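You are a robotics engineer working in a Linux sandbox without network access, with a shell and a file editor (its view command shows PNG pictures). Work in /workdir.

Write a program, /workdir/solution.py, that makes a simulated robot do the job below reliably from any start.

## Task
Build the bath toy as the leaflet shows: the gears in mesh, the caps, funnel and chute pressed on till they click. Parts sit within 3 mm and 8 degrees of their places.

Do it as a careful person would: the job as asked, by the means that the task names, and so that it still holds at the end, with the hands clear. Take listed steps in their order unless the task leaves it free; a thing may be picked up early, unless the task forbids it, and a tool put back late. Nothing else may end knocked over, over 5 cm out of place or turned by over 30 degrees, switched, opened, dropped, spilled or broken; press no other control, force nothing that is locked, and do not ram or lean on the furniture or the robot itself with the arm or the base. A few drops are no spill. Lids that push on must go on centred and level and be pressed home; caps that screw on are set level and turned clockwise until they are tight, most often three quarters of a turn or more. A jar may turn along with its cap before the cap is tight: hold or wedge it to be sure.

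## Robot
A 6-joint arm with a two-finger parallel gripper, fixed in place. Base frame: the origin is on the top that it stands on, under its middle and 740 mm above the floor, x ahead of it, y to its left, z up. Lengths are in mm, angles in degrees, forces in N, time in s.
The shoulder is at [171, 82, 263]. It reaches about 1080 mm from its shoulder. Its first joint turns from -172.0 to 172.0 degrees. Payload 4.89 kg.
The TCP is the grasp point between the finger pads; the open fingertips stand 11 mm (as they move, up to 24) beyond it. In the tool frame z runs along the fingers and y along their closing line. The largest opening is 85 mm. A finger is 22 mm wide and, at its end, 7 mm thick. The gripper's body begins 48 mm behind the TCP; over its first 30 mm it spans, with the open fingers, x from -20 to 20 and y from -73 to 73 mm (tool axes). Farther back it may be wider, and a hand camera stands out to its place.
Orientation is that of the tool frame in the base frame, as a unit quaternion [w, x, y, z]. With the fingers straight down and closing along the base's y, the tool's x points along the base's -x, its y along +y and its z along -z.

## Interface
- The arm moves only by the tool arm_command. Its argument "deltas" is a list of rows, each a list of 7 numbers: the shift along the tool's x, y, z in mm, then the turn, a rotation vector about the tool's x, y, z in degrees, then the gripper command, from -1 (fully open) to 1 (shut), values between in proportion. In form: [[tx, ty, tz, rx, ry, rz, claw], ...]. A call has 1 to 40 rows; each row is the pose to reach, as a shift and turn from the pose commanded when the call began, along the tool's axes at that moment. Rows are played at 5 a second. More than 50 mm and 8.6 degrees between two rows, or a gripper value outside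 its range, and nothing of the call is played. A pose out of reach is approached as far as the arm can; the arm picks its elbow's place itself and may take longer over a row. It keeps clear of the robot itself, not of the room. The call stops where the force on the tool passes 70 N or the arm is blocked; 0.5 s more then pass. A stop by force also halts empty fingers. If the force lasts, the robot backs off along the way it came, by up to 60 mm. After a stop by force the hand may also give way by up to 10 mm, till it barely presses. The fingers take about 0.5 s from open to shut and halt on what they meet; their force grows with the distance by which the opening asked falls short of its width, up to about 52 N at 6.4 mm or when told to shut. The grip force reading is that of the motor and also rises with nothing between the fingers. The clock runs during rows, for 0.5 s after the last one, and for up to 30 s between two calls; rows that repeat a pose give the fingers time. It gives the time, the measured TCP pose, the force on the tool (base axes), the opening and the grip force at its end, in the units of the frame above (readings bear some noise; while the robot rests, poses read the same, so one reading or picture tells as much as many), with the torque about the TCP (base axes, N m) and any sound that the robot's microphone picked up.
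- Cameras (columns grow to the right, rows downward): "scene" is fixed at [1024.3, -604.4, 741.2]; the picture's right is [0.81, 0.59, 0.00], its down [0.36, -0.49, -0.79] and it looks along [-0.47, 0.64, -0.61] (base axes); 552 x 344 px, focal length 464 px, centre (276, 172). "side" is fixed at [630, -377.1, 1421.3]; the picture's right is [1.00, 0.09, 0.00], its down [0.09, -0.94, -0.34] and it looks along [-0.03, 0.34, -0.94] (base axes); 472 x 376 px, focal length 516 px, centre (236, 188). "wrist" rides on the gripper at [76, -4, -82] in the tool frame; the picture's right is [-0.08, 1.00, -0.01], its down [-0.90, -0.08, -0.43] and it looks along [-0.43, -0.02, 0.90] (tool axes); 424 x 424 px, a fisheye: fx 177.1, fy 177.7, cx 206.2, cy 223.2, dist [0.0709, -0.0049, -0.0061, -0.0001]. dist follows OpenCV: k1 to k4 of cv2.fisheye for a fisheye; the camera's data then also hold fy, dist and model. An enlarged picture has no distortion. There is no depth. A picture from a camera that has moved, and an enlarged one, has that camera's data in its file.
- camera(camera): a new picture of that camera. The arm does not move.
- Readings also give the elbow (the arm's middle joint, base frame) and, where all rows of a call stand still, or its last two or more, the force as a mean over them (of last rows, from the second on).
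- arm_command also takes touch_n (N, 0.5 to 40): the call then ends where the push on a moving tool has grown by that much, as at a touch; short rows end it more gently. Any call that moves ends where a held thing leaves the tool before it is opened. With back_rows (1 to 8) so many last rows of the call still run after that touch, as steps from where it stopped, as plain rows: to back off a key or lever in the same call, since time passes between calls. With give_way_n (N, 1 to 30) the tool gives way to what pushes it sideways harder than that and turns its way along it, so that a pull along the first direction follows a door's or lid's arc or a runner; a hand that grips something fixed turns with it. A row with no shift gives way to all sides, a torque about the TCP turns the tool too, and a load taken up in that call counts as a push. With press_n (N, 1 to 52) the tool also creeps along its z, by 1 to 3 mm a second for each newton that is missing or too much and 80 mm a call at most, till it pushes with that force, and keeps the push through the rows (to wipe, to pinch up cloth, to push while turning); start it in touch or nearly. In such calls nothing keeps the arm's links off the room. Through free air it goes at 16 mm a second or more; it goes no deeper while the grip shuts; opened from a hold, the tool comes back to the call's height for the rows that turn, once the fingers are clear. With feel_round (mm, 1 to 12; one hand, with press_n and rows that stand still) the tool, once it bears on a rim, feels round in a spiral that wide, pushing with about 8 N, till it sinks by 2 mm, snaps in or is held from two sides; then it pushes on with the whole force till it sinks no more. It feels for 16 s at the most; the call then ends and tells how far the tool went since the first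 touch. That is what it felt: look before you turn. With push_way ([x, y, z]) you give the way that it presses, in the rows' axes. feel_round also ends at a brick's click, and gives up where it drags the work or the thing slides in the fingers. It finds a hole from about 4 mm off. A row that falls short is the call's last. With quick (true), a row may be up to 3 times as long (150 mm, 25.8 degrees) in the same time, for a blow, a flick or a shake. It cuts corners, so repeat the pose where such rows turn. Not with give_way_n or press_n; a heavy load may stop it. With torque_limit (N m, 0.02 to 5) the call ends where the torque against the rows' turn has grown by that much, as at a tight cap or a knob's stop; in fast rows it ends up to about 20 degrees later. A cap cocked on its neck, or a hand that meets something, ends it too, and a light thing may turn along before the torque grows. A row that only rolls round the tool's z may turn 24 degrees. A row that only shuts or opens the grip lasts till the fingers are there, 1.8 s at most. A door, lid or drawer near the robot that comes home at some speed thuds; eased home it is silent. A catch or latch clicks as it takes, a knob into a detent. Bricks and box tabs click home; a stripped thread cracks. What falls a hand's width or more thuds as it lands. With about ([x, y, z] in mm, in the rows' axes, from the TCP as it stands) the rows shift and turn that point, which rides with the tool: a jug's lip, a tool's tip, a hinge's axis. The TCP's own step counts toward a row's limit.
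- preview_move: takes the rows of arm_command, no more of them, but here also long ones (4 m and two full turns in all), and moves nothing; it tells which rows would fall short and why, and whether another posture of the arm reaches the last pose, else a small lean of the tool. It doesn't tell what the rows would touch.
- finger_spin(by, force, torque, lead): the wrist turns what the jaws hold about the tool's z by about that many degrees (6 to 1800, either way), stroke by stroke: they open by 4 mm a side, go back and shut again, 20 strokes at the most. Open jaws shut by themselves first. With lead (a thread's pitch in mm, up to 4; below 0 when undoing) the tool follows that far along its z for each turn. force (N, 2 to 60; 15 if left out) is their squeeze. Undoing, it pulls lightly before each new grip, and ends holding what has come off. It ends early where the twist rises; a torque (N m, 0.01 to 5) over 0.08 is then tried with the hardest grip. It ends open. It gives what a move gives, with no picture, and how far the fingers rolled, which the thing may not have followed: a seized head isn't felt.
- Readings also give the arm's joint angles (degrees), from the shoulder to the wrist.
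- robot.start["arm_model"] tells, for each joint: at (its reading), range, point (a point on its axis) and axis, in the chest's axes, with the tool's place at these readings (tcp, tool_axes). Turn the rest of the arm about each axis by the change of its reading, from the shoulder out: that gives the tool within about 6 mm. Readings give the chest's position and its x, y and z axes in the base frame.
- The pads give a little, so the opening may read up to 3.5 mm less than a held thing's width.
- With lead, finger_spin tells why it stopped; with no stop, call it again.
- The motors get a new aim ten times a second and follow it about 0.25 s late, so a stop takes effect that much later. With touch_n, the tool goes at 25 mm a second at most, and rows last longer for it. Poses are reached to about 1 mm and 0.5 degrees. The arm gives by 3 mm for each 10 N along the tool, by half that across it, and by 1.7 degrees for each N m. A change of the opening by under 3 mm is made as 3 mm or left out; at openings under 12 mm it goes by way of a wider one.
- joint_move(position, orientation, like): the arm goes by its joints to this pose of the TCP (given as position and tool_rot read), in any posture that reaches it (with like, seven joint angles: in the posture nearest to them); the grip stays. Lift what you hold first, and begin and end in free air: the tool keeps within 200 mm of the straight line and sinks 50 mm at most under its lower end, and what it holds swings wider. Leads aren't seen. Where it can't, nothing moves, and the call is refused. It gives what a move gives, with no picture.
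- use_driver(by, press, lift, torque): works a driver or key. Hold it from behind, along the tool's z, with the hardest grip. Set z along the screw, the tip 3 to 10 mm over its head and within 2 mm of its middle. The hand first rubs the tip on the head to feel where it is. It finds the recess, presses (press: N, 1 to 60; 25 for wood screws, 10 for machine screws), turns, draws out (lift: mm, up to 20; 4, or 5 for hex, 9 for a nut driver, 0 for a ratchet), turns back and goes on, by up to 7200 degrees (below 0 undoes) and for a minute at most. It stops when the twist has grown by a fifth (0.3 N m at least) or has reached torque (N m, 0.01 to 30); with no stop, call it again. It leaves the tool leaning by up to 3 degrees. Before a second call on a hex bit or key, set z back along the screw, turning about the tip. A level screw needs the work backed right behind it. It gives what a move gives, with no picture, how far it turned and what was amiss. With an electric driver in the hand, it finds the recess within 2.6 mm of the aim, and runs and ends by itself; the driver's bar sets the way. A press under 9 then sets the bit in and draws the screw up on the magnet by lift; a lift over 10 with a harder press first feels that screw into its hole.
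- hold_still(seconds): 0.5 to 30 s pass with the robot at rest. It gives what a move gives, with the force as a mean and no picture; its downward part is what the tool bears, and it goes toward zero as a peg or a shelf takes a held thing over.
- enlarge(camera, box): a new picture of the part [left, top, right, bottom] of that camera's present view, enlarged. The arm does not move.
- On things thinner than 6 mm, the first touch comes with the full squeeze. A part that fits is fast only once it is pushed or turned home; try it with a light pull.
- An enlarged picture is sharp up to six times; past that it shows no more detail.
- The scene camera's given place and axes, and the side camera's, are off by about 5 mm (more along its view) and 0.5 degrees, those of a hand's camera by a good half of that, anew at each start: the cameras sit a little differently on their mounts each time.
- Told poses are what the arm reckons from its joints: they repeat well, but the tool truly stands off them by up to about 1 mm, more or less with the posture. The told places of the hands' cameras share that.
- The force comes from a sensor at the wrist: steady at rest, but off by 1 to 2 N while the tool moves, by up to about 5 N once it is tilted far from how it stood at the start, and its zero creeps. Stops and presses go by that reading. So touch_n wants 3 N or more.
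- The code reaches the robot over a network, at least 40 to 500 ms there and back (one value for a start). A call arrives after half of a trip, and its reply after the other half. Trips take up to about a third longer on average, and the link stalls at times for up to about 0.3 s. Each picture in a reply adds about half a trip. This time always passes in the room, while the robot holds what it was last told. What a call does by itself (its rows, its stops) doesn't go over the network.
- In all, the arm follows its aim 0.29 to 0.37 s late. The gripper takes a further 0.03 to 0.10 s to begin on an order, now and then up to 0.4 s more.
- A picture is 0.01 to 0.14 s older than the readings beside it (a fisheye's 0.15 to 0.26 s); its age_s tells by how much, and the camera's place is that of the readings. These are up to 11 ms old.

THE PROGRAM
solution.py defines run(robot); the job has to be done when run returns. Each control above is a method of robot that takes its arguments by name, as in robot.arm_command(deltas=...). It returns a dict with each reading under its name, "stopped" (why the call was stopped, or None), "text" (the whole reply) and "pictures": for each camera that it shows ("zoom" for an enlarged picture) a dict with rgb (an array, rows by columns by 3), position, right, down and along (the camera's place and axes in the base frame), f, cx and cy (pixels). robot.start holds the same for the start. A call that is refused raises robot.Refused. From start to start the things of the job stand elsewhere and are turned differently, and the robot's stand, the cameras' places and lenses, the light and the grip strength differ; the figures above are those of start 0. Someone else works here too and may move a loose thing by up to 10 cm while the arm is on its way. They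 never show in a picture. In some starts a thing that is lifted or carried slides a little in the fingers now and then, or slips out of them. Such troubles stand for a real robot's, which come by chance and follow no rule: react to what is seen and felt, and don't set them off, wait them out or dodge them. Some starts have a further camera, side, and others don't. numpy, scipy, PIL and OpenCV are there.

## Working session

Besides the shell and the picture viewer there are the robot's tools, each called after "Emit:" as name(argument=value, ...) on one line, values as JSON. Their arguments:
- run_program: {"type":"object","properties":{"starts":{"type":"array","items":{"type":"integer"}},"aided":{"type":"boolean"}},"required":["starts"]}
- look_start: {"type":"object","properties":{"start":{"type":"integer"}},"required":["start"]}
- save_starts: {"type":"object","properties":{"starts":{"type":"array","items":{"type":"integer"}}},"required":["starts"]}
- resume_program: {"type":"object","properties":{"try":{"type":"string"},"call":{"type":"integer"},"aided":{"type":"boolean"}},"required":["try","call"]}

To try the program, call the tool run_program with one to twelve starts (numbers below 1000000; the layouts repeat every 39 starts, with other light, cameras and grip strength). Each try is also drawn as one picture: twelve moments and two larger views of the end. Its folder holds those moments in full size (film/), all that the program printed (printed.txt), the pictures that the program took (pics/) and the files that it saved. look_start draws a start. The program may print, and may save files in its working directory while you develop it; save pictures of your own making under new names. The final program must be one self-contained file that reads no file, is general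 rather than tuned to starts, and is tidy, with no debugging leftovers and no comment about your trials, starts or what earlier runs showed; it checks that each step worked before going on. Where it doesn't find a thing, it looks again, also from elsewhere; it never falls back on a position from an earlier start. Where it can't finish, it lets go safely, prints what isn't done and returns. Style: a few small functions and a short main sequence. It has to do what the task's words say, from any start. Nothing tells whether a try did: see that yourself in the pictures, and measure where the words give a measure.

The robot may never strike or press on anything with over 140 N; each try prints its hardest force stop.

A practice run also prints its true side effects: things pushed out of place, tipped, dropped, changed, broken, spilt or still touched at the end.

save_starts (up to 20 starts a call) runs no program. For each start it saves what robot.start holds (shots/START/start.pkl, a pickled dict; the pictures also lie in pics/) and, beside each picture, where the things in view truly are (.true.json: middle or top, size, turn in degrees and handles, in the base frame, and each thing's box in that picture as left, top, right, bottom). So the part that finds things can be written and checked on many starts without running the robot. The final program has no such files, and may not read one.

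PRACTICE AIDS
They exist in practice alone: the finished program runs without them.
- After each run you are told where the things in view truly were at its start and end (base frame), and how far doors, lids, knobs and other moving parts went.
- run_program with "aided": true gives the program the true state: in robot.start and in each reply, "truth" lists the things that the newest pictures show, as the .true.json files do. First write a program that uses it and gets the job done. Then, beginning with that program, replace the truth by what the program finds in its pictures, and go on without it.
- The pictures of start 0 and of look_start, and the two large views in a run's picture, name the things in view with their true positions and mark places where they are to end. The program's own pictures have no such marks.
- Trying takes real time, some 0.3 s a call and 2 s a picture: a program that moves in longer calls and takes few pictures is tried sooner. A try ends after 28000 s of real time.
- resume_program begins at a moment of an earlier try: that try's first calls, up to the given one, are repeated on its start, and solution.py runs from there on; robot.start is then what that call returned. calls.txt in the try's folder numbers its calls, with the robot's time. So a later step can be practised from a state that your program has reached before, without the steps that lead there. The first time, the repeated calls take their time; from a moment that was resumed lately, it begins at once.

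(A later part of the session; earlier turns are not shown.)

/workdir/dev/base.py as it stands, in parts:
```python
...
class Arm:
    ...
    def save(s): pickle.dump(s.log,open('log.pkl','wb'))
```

Emit:
run_program(starts=[247,248,249,250,251,252,253,254,255,256,257,258])

```text
start 247: the program ran to its end; ended at 666 s after 494 calls; force stops 0; side effects: none; picture: runs/046_start247/film.png
truly, at the start (base frame, mm): paddle wheel middle [912.0, 62.0, 13.0], turned 110.0 degrees; large gear middle [527.0, 71.0, 13.0], turned 115.0 degrees; small gear middle [324.0, -188.0, 13.0], turned 82.0 degrees; hub cap middle [770.0, 42.0, 4.0], turned -127.0 degrees; hub cap middle [728.0, -165.0, 4.0], turned 81.0 degrees; hub cap middle [367.0, -53.0, 4.0], turned 159.0 degrees; toy funnel middle [790.0, -96.0, 11.0], turned -81.0 degrees; water chute middle [975.0, -60.0, 10.0], turned -154.0 degrees; leaflet middle [589.0, -403.0, 136.0], turned -162.0 degrees
truly, at the end (base frame, mm): paddle wheel middle [634.0, -60.0, 32.0], turned 94.0 degrees; large gear middle [580.0, -56.0, 32.0], turned 106.0 degrees; small gear middle [554.0, -108.0, 32.0], turned 105.0 degrees; hub cap middle [580.0, -56.0, 58.0], turned -131.0 degrees; hub cap middle [634.0, -59.0, 58.0], turned 87.0 degrees; hub cap middle [553.0, -108.0, 58.0], turned 163.0 degrees; toy funnel middle [673.0, -121.0, 30.0], turned -165.0 degrees; water chute middle [618.0, 8.0, 29.0], turned -165.0 degrees; leaflet middle [589.0, -403.0, 136.0], turned -162.0 degrees
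Trying again: the cap has moved
Trying again: the chute does not go over its post
The bath toy is built.

start 248: the program ran to its end; ended at 538 s after 420 calls; force stops 0; side effects: none; picture: runs/046_start248/film.png
truly, at the start (base frame, mm): paddle wheel middle [407.0, -117.0, 12.0], turned 179.0 degrees; large gear middle [927.0, -27.0, 12.0], turned -149.0 degrees; small gear middle [716.0, 74.0, 12.0], turned 116.0 degrees; hub cap middle [823.0, -83.0, 3.0], turned 103.0 degrees; hub cap middle [560.0, -279.0, 3.0], turned -96.0 degrees; hub cap middle [321.0, -288.0, 3.0], turned 32.0 degrees; toy funnel middle [374.0, 67.0, 10.0], turned -108.0 degrees; water chute middle [676.0, -256.0, 9.0], turned 3.0 degrees
truly, at the end (base frame, mm): paddle wheel middle [636.0, -116.0, 31.0], turned -169.0 degrees; large gear middle [581.0, -109.0, 31.0], turned -168.0 degrees; small gear middle [550.0, -160.0, 31.0], turned 102.0 degrees; hub cap middle [581.0, -109.0, 58.0], turned 99.0 degrees; hub cap middle [636.0, -116.0, 58.0], turned -82.0 degrees; hub cap middle [550.0, -160.0, 58.0], turned 62.0 degrees; toy funnel middle [672.0, -182.0, 29.0], turned -169.0 degrees; water chute middle [625.0, -46.0, 28.0], turned -169.0 degrees; leaflet middle [525.0, -464.0, 128.0], turned -163.0 degrees
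The bath toy is built.

start 249: the program ran to its end; ended at 709 s after 476 calls; force stops 0; side effects: none; picture: runs/046_start249/film.png
truly, at the start (base frame, mm): paddle wheel middle [172.0, 372.0, 9.0], turned 121.0 degrees; large gear middle [82.0, 169.0, 9.0], turned 75.0 degrees; small gear middle [84.0, 942.0, 9.0], turned 63.0 degrees; hub cap middle [34.0, 327.0, 0.0], turned -45.0 degrees; hub cap middle [32.0, 745.0, 0.0], turned -121.0 degrees; hub cap middle [-87.0, 607.0, 0.0], turned -6.0 degrees; toy funnel middle [37.0, 851.0, 7.0], turned 31.0 degrees; water chute middle [-40.0, 485.0, 6.0], turned 107.0 degrees; leaflet middle [-254.0, 482.0, 123.0], turned 90.0 degrees
truly, at the end (base frame, mm): paddle wheel middle [80.0, 521.0, 27.0], turned 141.0 degrees; large gear middle [92.0, 572.0, 27.0], turned 75.0 degrees; small gear middle [46.0, 606.0, 27.0], turned 65.0 degrees; hub cap middle [80.0, 521.0, 53.0], turned -48.0 degrees; hub cap middle [91.0, 572.0, 53.0], turned -128.0 degrees; hub cap middle [46.0, 605.0, 53.0], turned -20.0 degrees; toy funnel middle [15.0, 493.0, 25.0], turned 96.0 degrees; water chute middle [147.0, 525.0, 24.0], turned 95.0 degrees; leaflet middle [-254.0, 482.0, 123.0], turned 90.0 degrees
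The bath toy is built.

start 250: the program ran to its end; ended at 677 s after 496 calls; force stops 0; side effects: none; picture: runs/046_start250/film.png
truly, at the start (base frame, mm): paddle wheel middle [851.0, 349.0, 14.0], turned -146.0 degrees; large gear middle [838.0, 178.0, 14.0], turned -114.0 degrees; small gear middle [347.0, 81.0, 14.0], turned 132.0 degrees; hub cap middle [739.0, 204.0, 5.0], turned 97.0 degrees; hub cap middle [353.0, -61.0, 5.0], turned 111.0 degrees; hub cap middle [297.0, -158.0, 5.0], turned 118.0 degrees; toy funnel middle [408.0, 30.0, 12.0], turned -81.0 degrees; water chute middle [457.0, 278.0, 11.0], turned -140.0 degrees; leaflet middle [686.0, -145.0, 128.0], turned -147.0 degrees
truly, at the end (base frame, mm): paddle wheel middle [578.0, 159.0, 31.0], turned -151.0 degrees; large gear middle [530.0, 148.0, 31.0], turned -101.0 degrees; small gear middle [519.0, 94.0, 31.0], turned 121.0 degrees; hub cap middle [578.0, 160.0, 56.0], turned 98.0 degrees; hub cap middle [519.0, 95.0, 56.0], turned 129.0 degrees; hub cap middle [529.0, 148.0, 56.0], turned 151.0 degrees; toy funnel middle [629.0, 115.0, 29.0], turned -149.0 degrees; water chute middle [546.0, 216.0, 28.0], turned -149.0 degrees; leaflet middle [686.0, -145.0, 128.0], turned -147.0 degrees
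Trying again: the small gear has moved
The bath toy is built.

start 251: the program ran to its end; ended at 665 s after 508 calls; force stops 0; side effects: none; picture: runs/046_start251/film.png
truly, at the start (base frame, mm): paddle wheel middle [828.0, -307.0, 13.0], turned -165.0 degrees; large gear middle [307.0, 141.0, 13.0], turned -101.0 degrees; small gear middle [667.0, -340.0, 13.0], turned -2.0 degrees; hub cap middle [419.0, 66.0, 4.0], turned 160.0 degrees; hub cap middle [527.0, -412.0, 4.0], turned 176.0 degrees; hub cap middle [600.0, -418.0, 4.0], turned -131.0 degrees; toy funnel middle [520.0, 9.0, 11.0], turned 22.0 degrees; water chute middle [247.0, -207.0, 10.0], turned -74.0 degrees; leaflet middle [770.0, 15.0, 136.0], turned -51.0 degrees
truly, at the end (base frame, mm): paddle wheel middle [531.0, -178.0, 30.0], turned 176.0 degrees; large gear middle [551.0, -226.0, 30.0], turned -140.0 degrees; small gear middle [607.0, -226.0, 30.0], turned -6.0 degrees; hub cap middle [551.0, -226.0, 56.0], turned 129.0 degrees; hub cap middle [531.0, -178.0, 56.0], turned -169.0 degrees; hub cap middle [607.0, -226.0, 56.0], turned -115.0 degrees; toy funnel middle [567.0, -118.0, 28.0], turned -49.0 degrees; water chute middle [479.0, -220.0, 27.0], turned -49.0 degrees; leaflet middle [770.0, 15.0, 136.0], turned -51.0 degrees
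Trying again: the large gear has moved
The bath toy is built.

start 252: the program ran to its end; ended at 671 s after 451 calls; force stops 0; side effects: none; picture: runs/046_start252/film.png
truly, at the start (base frame, mm): paddle wheel middle [888.0, -426.0, 8.0], turned 53.0 degrees; large gear middle [725.0, -218.0, 8.0], turned 92.0 degrees; small gear middle [408.0, -210.0, 8.0], turned 64.0 degrees; hub cap middle [827.0, -282.0, -1.0], turned -80.0 degrees; hub cap middle [590.0, -132.0, -1.0], turned -73.0 degrees; hub cap middle [459.0, -397.0, -1.0], turned 136.0 degrees; toy funnel middle [721.0, -356.0, 6.0], turned 68.0 degrees; water chute middle [378.0, -135.0, 5.0], turned -26.0 degrees; leaflet middle [452.0, -595.0, 118.0], turned 180.0 degrees
truly, at the end (base frame, mm): paddle wheel middle [582.0, -246.0, 24.0], turned 89.0 degrees; large gear middle [535.0, -230.0, 24.0], turned 87.0 degrees; small gear middle [499.0, -268.0, 24.0], turned 63.0 degrees; hub cap middle [500.0, -268.0, 48.0], turned -92.0 degrees; hub cap middle [582.0, -246.0, 48.0], turned -82.0 degrees; hub cap middle [536.0, -229.0, 48.0], turned 155.0 degrees; toy funnel middle [601.0, -309.0, 23.0], turned 180.0 degrees; water chute middle [586.0, -183.0, 22.0], turned 179.0 degrees; leaflet middle [452.0, -595.0, 118.0], turned 180.0 degrees
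The bath toy is built.

start 253: the program ran to its end; ended at 707 s after 455 calls; force stops 0; side effects: none; picture: runs/046_start253/film.png
truly, at the start (base frame, mm): paddle wheel middle [311.0, 705.0, 16.0], turned -104.0 degrees; large gear middle [368.0, 211.0, 16.0], turned 49.0 degrees; small gear middle [482.0, 89.0, 16.0], turned -162.0 degrees; hub cap middle [375.0, 355.0, 6.0], turned 68.0 degrees; hub cap middle [206.0, 492.0, 6.0], turned -54.0 degrees; hub cap middle [163.0, 388.0, 6.0], turned -49.0 degrees; toy funnel middle [278.0, 827.0, 14.0], turned -171.0 degrees; water chute middle [177.0, 623.0, 13.0], turned 110.0 degrees
truly, at the end (base frame, mm): paddle wheel middle [349.0, 547.0, 34.0], turned -92.0 degrees; large gear middle [326.0, 498.0, 34.0], turned 88.0 degrees; small gear middle [365.0, 454.0, 34.0], turned -122.0 degrees; hub cap middle [326.0, 498.0, 61.0], turned 82.0 degrees; hub cap middle [349.0, 548.0, 62.0], turned -68.0 degrees; hub cap middle [365.0, 454.0, 61.0], turned -68.0 degrees; toy funnel middle [421.0, 562.0, 32.0], turned -96.0 degrees; water chute middle [280.0, 557.0, 31.0], turned -96.0 degrees; leaflet middle [631.0, 541.0, 126.0], turned -112.0 degrees
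Trying again: the small gear has moved
The bath toy is built.

start 254: the program ran to its end; ended at 619 s after 478 calls; force stops 0; side effects: none; picture: runs/046_start254/film.png
truly, at the start (base frame, mm): paddle wheel middle [500.0, -417.0, 14.0], turned -53.0 degrees; large gear middle [202.0, -321.0, 14.0], turned 122.0 degrees; small gear middle [94.0, -287.0, 14.0], turned -5.0 degrees; hub cap middle [433.0, -494.0, 5.0], turned -161.0 degrees; hub cap middle [102.0, -396.0, 5.0], turned 19.0 degrees; hub cap middle [-36.0, -313.0, 5.0], turned -132.0 degrees; toy funnel middle [553.0, -601.0, 12.0], turned 136.0 degrees; water chute middle [423.0, -729.0, 11.0], turned -135.0 degrees
truly, at the end (base frame, mm): paddle wheel middle [342.0, -448.0, 33.0], turned -88.0 degrees; large gear middle [307.0, -408.0, 33.0], turned 124.0 degrees; small gear middle [252.0, -422.0, 33.0], turned 0.0 degrees; hub cap middle [342.0, -449.0, 59.0], turned -166.0 degrees; hub cap middle [252.0, -423.0, 59.0], turned 33.0 degrees; hub cap middle [308.0, -407.0, 60.0], turned -103.0 degrees; toy funnel middle [324.0, -519.0, 31.0], turned 148.0 degrees; water chute middle [381.0, -392.0, 30.0], turned 148.0 degrees; leaflet middle [164.0, -657.0, 121.0], turned 142.0 degrees
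The bath toy is built.

start 255: the program ran to its end; ended at 655 s after 464 calls; force stops 0; side effects: none; picture: runs/046_start255/film.png
truly, at the start (base frame, mm): paddle wheel middle [799.0, -270.0, 7.0], turned -161.0 degrees; large gear middle [427.0, -310.0, 7.0], turned 51.0 degrees; small gear middle [459.0, -180.0, 7.0], turned 104.0 degrees; hub cap middle [913.0, -256.0, -2.0], turned 135.0 degrees; hub cap middle [262.0, -312.0, -2.0], turned -119.0 degrees; hub cap middle [551.0, -327.0, -2.0], turned -79.0 degrees; toy funnel middle [528.0, -22.0, 5.0], turned 124.0 degrees; water chute middle [933.0, -55.0, 4.0], turned 162.0 degrees
truly, at the end (base frame, mm): paddle wheel middle [641.0, -173.0, 24.0], turned -174.0 degrees; large gear middle [592.0, -166.0, 24.0], turned 80.0 degrees; small gear middle [563.0, -213.0, 24.0], turned 100.0 degrees; hub cap middle [641.0, -173.0, 49.0], turned 137.0 degrees; hub cap middle [591.0, -166.0, 49.0], turned -84.0 degrees; hub cap middle [563.0, -212.0, 49.0], turned -69.0 degrees; toy funnel middle [673.0, -233.0, 22.0], turned -170.0 degrees; water chute middle [632.0, -109.0, 21.0], turned -169.0 degrees; leaflet middle [585.0, -488.0, 125.0], turned -168.0 degrees
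Trying again: the paddle wheel could not be lifted
The bath toy is built.

start 256: the program ran to its end; ended at 1009 s after 746 calls; force stops 0; side effects: none; picture: runs/046_start256/film.png
truly, at the start (base frame, mm): paddle wheel middle [823.0, -366.0, 8.0], turned -14.0 degrees; large gear middle [281.0, -286.0, 8.0], turned 170.0 degrees; small gear middle [788.0, -268.0, 8.0], turned -79.0 degrees; hub cap middle [608.0, -253.0, 0.0], turned -65.0 degrees; hub cap middle [115.0, -279.0, 0.0], turned -9.0 degrees; hub cap middle [98.0, -315.0, 0.0], turned -46.0 degrees; toy funnel middle [660.0, -148.0, 6.0], turned 9.0 degrees; water chute middle [517.0, -119.0, 5.0], turned -119.0 degrees
truly, at the end (base frame, mm): paddle wheel middle [522.0, -259.0, 26.0], turned -4.0 degrees; large gear middle [473.0, -243.0, 26.0], turned -176.0 degrees; small gear middle [437.0, -285.0, 26.0], turned -110.0 degrees; hub cap middle [437.0, -285.0, 51.0], turned -73.0 degrees; hub cap middle [473.0, -243.0, 51.0], turned -65.0 degrees; hub cap middle [522.0, -258.0, 51.0], turned -140.0 degrees; toy funnel middle [545.0, -324.0, 24.0], turned -179.0 degrees; water chute middle [523.0, -193.0, 23.0], turned -179.0 degrees; leaflet middle [386.0, -542.0, 121.0], turned -177.0 degrees
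Trying again: stopped in row 15: the held thing left the tool; the commanded pose is now the measured one
Trying again: stopped in row 11: the held thing left the tool; the commanded pose is now the measured one
Trying again: stopped in row 15: the held thing left the tool; the commanded pose is now the measured one
The bath toy is built.

start 257: the program ran to its end; ended at 772 s after 445 calls; force stops 0; side effects: none; picture: runs/046_start257/film.png
truly, at the start (base frame, mm): paddle wheel middle [518.0, -203.0, 8.0], turned 18.0 degrees; large gear middle [709.0, -382.0, 8.0], turned 13.0 degrees; small gear middle [350.0, -384.0, 8.0], turned -27.0 degrees; hub cap middle [672.0, -480.0, -1.0], turned -103.0 degrees; hub cap middle [514.0, -551.0, -1.0], turned -175.0 degrees; hub cap middle [442.0, -568.0, -1.0], turned 125.0 degrees; toy funnel middle [827.0, -333.0, 6.0], turned 68.0 degrees; water chute middle [756.0, -657.0, 5.0], turned -125.0 degrees; leaflet middle [429.0, -720.0, 114.0], turned 157.0 degrees
truly, at the end (base frame, mm): paddle wheel middle [537.0, -409.0, 26.0], turned -12.0 degrees; large gear middle [490.0, -382.0, 26.0], turned 11.0 degrees; small gear middle [444.0, -417.0, 26.0], turned -30.0 degrees; hub cap middle [444.0, -416.0, 53.0], turned -110.0 degrees; hub cap middle [537.0, -409.0, 53.0], turned -167.0 degrees; hub cap middle [491.0, -382.0, 53.0], turned 136.0 degrees; toy funnel middle [544.0, -482.0, 24.0], turned 168.0 degrees; water chute middle [554.0, -342.0, 23.0], turned 167.0 degrees; leaflet middle [429.0, -720.0, 114.0], turned 157.0 degrees
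The bath toy is built.

start 258: the program ran to its end; ended at 688 s after 502 calls; force stops 0; side effects: none; picture: runs/046_start258/film.png
truly, at the start (base frame, mm): paddle wheel middle [275.0, -793.0, 13.0], turned 107.0 degrees; large gear middle [369.0, -706.0, 13.0], turned -71.0 degrees; small gear middle [297.0, -340.0, 13.0], turned 109.0 degrees; hub cap middle [273.0, -700.0, 4.0], turned 138.0 degrees; hub cap middle [414.0, -510.0, 4.0], turned 114.0 degrees; hub cap middle [94.0, -488.0, 4.0], turned 17.0 degrees; toy funnel middle [193.0, -894.0, 11.0], turned -88.0 degrees; water chute middle [456.0, -375.0, 10.0], turned -132.0 degrees; leaflet middle [-56.0, -487.0, 136.0], turned 95.0 degrees
truly, at the end (base frame, mm): paddle wheel middle [282.0, -588.0, 29.0], turned 93.0 degrees; large gear middle [295.0, -541.0, 29.0], turned -62.0 degrees; small gear middle [255.0, -507.0, 29.0], turned 89.0 degrees; hub cap middle [282.0, -588.0, 53.0], turned 145.0 degrees; hub cap middle [254.0, -507.0, 53.0], turned 104.0 degrees; hub cap middle [295.0, -541.0, 53.0], turned 37.0 degrees; toy funnel middle [220.0, -611.0, 27.0], turned 93.0 degrees; water chute middle [345.0, -587.0, 27.0], turned 93.0 degrees; leaflet middle [-56.0, -487.0, 136.0], turned 95.0 degrees
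Trying again: the cap has moved
The bath toy is built.
```

```bash
cd /workdir && ls -d runs/*_start27 runs/*_start66 runs/*_start222; cat runs/041_start222/printed.txt; echo; for d in runs/*_start27 runs/*_start66; do echo $d $(awk '{print $4}' $d/calls.txt | sort | uniq -c | tr '\n' ' '); tail -c 500 $d/printed.txt; echo; done
```

```text
runs/013_start27
runs/015_start27
runs/016_start27
runs/017_start27
runs/027_start27
runs/034_start66
runs/041_start222
Not done: large gear, small gear, paddle wheel, cap, cap, cap, chute, funnel (there is no clear way to a place to look from).

runs/013_start27 2 arm_command 1 preview_move
Not done: large gear, small gear, paddle wheel, cap, cap, cap, chute, funnel (stopped in row 4: the arm was blocked (upper arm on something outside);  cpu 1

runs/015_start27 3 arm_command 3 camera
92.1, -1.1]
elbow: [-82.2, 13.1, 664.0]
joints allow a turn about the tool's z of: [170.0, -170.0]
chest position: [-0.0, -0.0, 263.1]
chest axes: [[1.0, 0.0, 0.0], [0.0, 1.0, 0.0], [0.0, 0.0, 1.0]]
: [-0.17, 0.18, -0.25]
finger_gap: 85.1
grasp_force: 0.0
joint angles: [-2.6, -11.4, 0.0, 96.6, -9.8, 92.7, -0.1]
elbow: [-24.0, 10.9, 680.0]
joints allow a turn about the tool's z of: [170.0, -170.0]
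chest position: [-0.0, -0.0, 263.1]
chest axes: [[1.0, 0.0, 0.0], [0.0, 1.0, 0.0], [0.0, 0.0, 1.0]]

runs/016_start27 3 arm_command
True [-3.3, -13.8] [457.0, 110.8, 420.4] []
False [-4.2, -3.0] [538.4, 99.6, 422.8] ['the upper arm leant on something, up to 54 N']
False [-4.2, -2.8] [540.5, 99.4, 424.8] ['the upper arm leant on something, up to 63 N']

runs/017_start27 10 arm_command
.1, 409.0] [0.0, 1.0, 0.0] []
True [-5.4, -70.1] [-337.1, 45.0, 407.9] [0.0, 1.0, 0.0] []
True [-5.8, -70.1] [-337.1, 47.9, 407.9] [0.0, 1.0, 0.0] []
True [-6.2, -70.0] [-336.0, 50.1, 409.0] [0.0, 1.0, 0.0] []
True [-6.7, -70.1] [-335.9, 53.0, 407.8] [0.0, 1.0, 0.0] []
True [-6.9, -70.0] [-335.9, 55.0, 409.1] [0.0, 1.0, 0.0] []
True [-6.5, -69.7] [-335.1, 52.0, 410.9] [0.0, 1.0, 0.0] []
False [-6.7, -69.7] [-334.8, 54.0, 409.9] [0.0002, 1.0, 0.0] ['the upper arm leant on something, up to 66 N']

runs/027_start27 2 arm_command
Not done: large gear, small gear, paddle wheel, cap, cap, cap, chute, funnel (there is no clear way to a place to look from). cpu 3

runs/034_start66
awk: fatal: cannot open file `runs/034_start66/calls.txt' for reading: No such file or directory
tail: cannot open 'runs/034_start66/printed.txt' for reading: No such file or directory
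```

View /workdir/runs/041_start222/film.png

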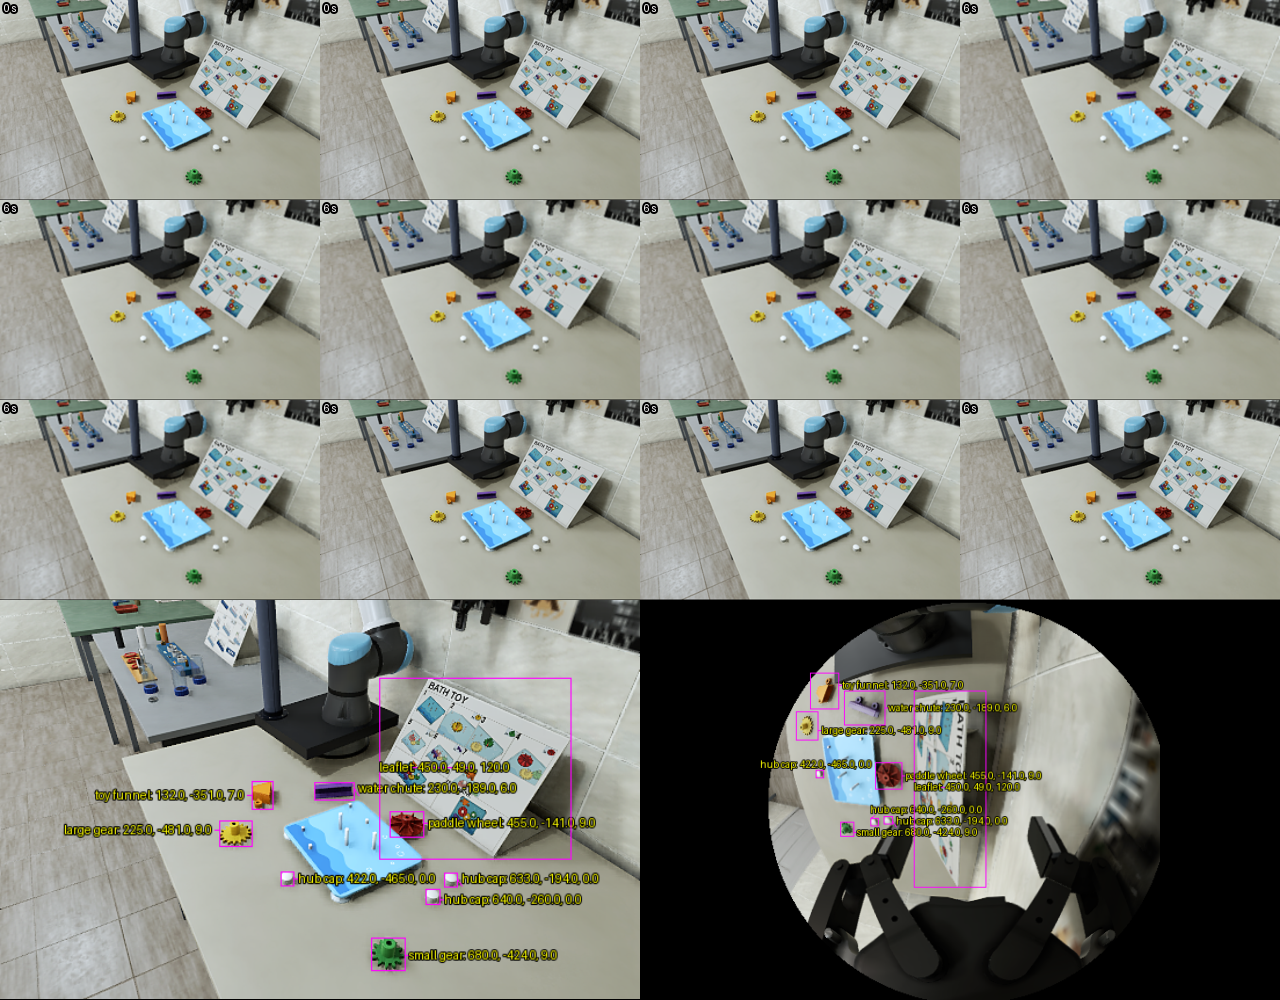

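```bash
cd /workdir && md5sum solution.py dev/solution_044.py && ls -d runs/04[4-9]_* | tail -3 && grep -n -i "truth\|open(\|pickle\|#D\|start [0-9]" solution.py; echo checked
```

```text
309e7418381978d573a6ce8a522df6b6  solution.py
309e7418381978d573a6ce8a522df6b6  dev/solution_044.py
runs/046_start256
runs/046_start257
runs/046_start258
checked
```

Emit:
run_program(starts=[259,260,261])

```text
start 259: the program ran to its end; ended at 651 s after 457 calls; force stops 0; side effects: none; picture: runs/047_start259/film.png
truly, at the start (base frame, mm): paddle wheel middle [887.0, -118.0, 10.0], turned 27.0 degrees; large gear middle [632.0, 30.0, 10.0], turned 86.0 degrees; small gear middle [342.0, 74.0, 10.0], turned 123.0 degrees; hub cap middle [886.0, -209.0, 1.0], turned -179.0 degrees; hub cap middle [473.0, 40.0, 1.0], turned -81.0 degrees; hub cap middle [520.0, -5.0, 1.0], turned 44.0 degrees; toy funnel middle [281.0, -255.0, 8.0], turned -107.0 degrees; water chute middle [788.0, -121.0, 7.0], turned -67.0 degrees
truly, at the end (base frame, mm): paddle wheel middle [603.0, -141.0, 28.0], turned 0.0 degrees; large gear middle [553.0, -126.0, 28.0], turned 70.0 degrees; small gear middle [514.0, -168.0, 28.0], turned 94.0 degrees; hub cap middle [552.0, -126.0, 54.0], turned 178.0 degrees; hub cap middle [603.0, -141.0, 54.0], turned -103.0 degrees; hub cap middle [514.0, -169.0, 54.0], turned 29.0 degrees; toy funnel middle [626.0, -210.0, 26.0], turned -180.0 degrees; water chute middle [605.0, -73.0, 25.0], turned -179.0 degrees; leaflet middle [653.0, -467.0, 124.0], turned 175.0 degrees
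Trying again: the funnel has moved
The bath toy is built.

start 260: the program ran to its end; ended at 689 s after 441 calls; force stops 0; side effects: none; picture: runs/047_start260/film.png
truly, at the start (base frame, mm): paddle wheel middle [685.0, -342.0, 15.0], turned -88.0 degrees; large gear middle [909.0, -30.0, 15.0], turned -104.0 degrees; small gear middle [368.0, -117.0, 15.0], turned 6.0 degrees; hub cap middle [710.0, 72.0, 7.0], turned 10.0 degrees; hub cap middle [936.0, -204.0, 7.0], turned -32.0 degrees; hub cap middle [1012.0, -187.0, 7.0], turned 168.0 degrees; toy funnel middle [340.0, 205.0, 13.0], turned 10.0 degrees; water chute middle [439.0, 69.0, 13.0], turned -56.0 degrees
truly, at the end (base frame, mm): paddle wheel middle [586.0, -49.0, 32.0], turned -88.0 degrees; large gear middle [618.0, -87.0, 32.0], turned -103.0 degrees; small gear middle [669.0, -73.0, 32.0], turned 10.0 degrees; hub cap middle [586.0, -49.0, 57.0], turned 4.0 degrees; hub cap middle [617.0, -87.0, 57.0], turned -27.0 degrees; hub cap middle [669.0, -73.0, 57.0], turned 172.0 degrees; toy funnel middle [603.0, 16.0, 31.0], turned -33.0 degrees; water chute middle [550.0, -101.0, 30.0], turned -33.0 degrees; leaflet middle [809.0, 223.0, 139.0], turned -32.0 degrees
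The bath toy is built.

start 261: the program ran to its end; ended at 6 s after 2 calls; force stops 0; side effects: none; picture: runs/047_start261/film.png
truly, at the start (base frame, mm): paddle wheel middle [455.0, -141.0, 9.0], turned 108.0 degrees; large gear middle [225.0, -481.0, 9.0], turned -146.0 degrees; small gear middle [680.0, -424.0, 9.0], turned 102.0 degrees; hub cap middle [422.0, -465.0, 0.0], turned -11.0 degrees; hub cap middle [633.0, -194.0, 0.0], turned -4.0 degrees; hub cap middle [640.0, -260.0, 0.0], turned 72.0 degrees; toy funnel middle [132.0, -351.0, 7.0], turned -37.0 degrees; water chute middle [230.0, -189.0, 6.0], turned -106.0 degrees; leaflet middle [450.0, 49.0, 120.0], turned -5.0 degrees
truly, at the end (base frame, mm): paddle wheel middle [455.0, -141.0, 9.0], turned 108.0 degrees; large gear middle [225.0, -481.0, 9.0], turned -146.0 degrees; small gear middle [680.0, -424.0, 9.0], turned 102.0 degrees; hub cap middle [422.0, -465.0, 0.0], turned -11.0 degrees; hub cap middle [633.0, -194.0, 0.0], turned -4.0 degrees; hub cap middle [640.0, -260.0, 0.0], turned 72.0 degrees; toy funnel middle [132.0, -351.0, 7.0], turned -37.0 degrees; water chute middle [230.0, -189.0, 6.0], turned -106.0 degrees; leaflet middle [450.0, 49.0, 120.0], turned -5.0 degrees
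Not done: large gear, small gear, paddle wheel, cap, cap, cap, chute, funnel (there is no clear way to a place to look from).
```

```bash
cd /workdir && for p in "is built" "Not done" "left the tool\|slipped out" "could not be lifted" "left the tool\|slipped out\|could not be lifted" "has moved" "fingers missed" "does not go over\|no room" "Trying again"; do echo "$p: tries $(grep -l "$p" runs/04[4-7]_*/printed.txt | wc -l), times $(cat runs/04[4-7]_*/printed.txt | grep -o "$p" | wc -l)"; done
python3 - <<'E'
from PIL import Image,ImageDraw
W=Image.new('RGB',(1500,1200))
for i,s in enumerate(range(252,261)):
    import glob
    im=Image.open(glob.glob(f'runs/04[67]_start{s}/film.png')[0]).convert('RGB').crop((710,600,1210,1000))
    ImageDraw.Draw(im).text((3,3),str(s),fill='red');W.paste(im,(i%3*500,i//3*400))
W.save('/tmp/m.png')
E
```

```text
is built: tries 38, times 38
Not done: tries 1, times 1
left the tool\|slipped out: tries 6, times 12
could not be lifted: tries 6, times 9
left the tool\|slipped out\|could not be lifted: tries 10, times 21
has moved: tries 15, times 15
fingers missed: tries 2, times 2
does not go over\|no room: tries 2, times 2
Trying again: tries 24, times 40
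```

View /tmp/m.png

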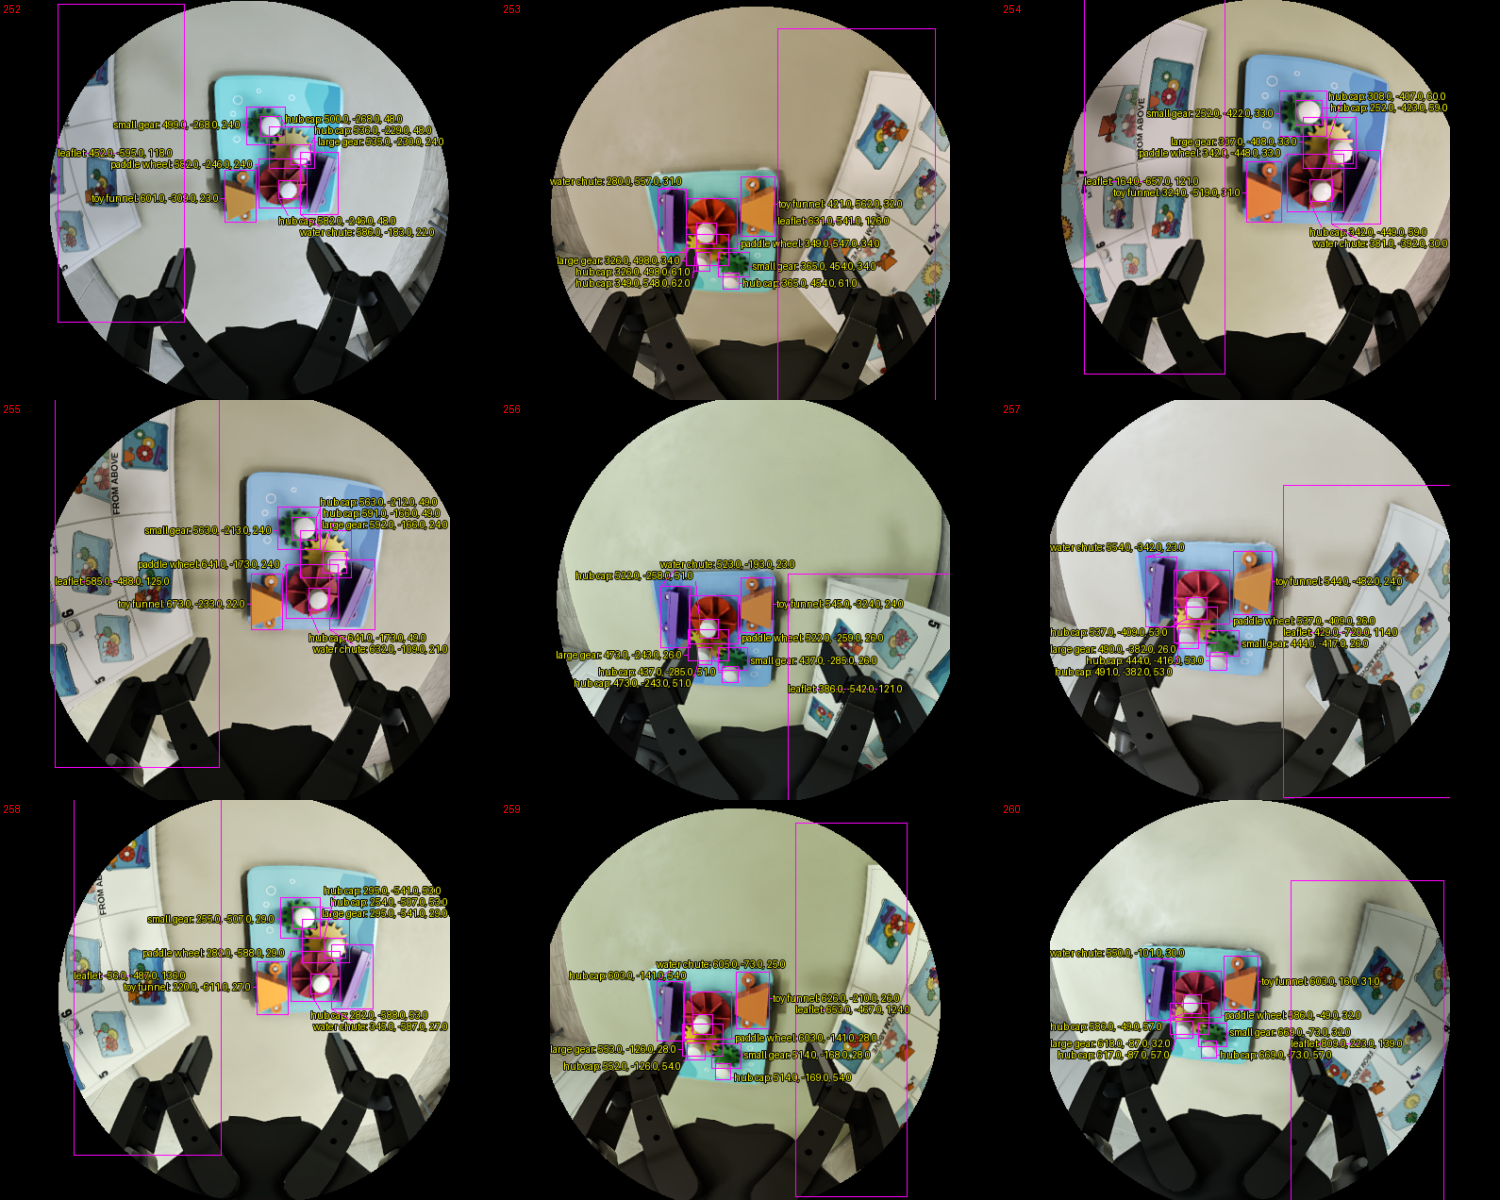

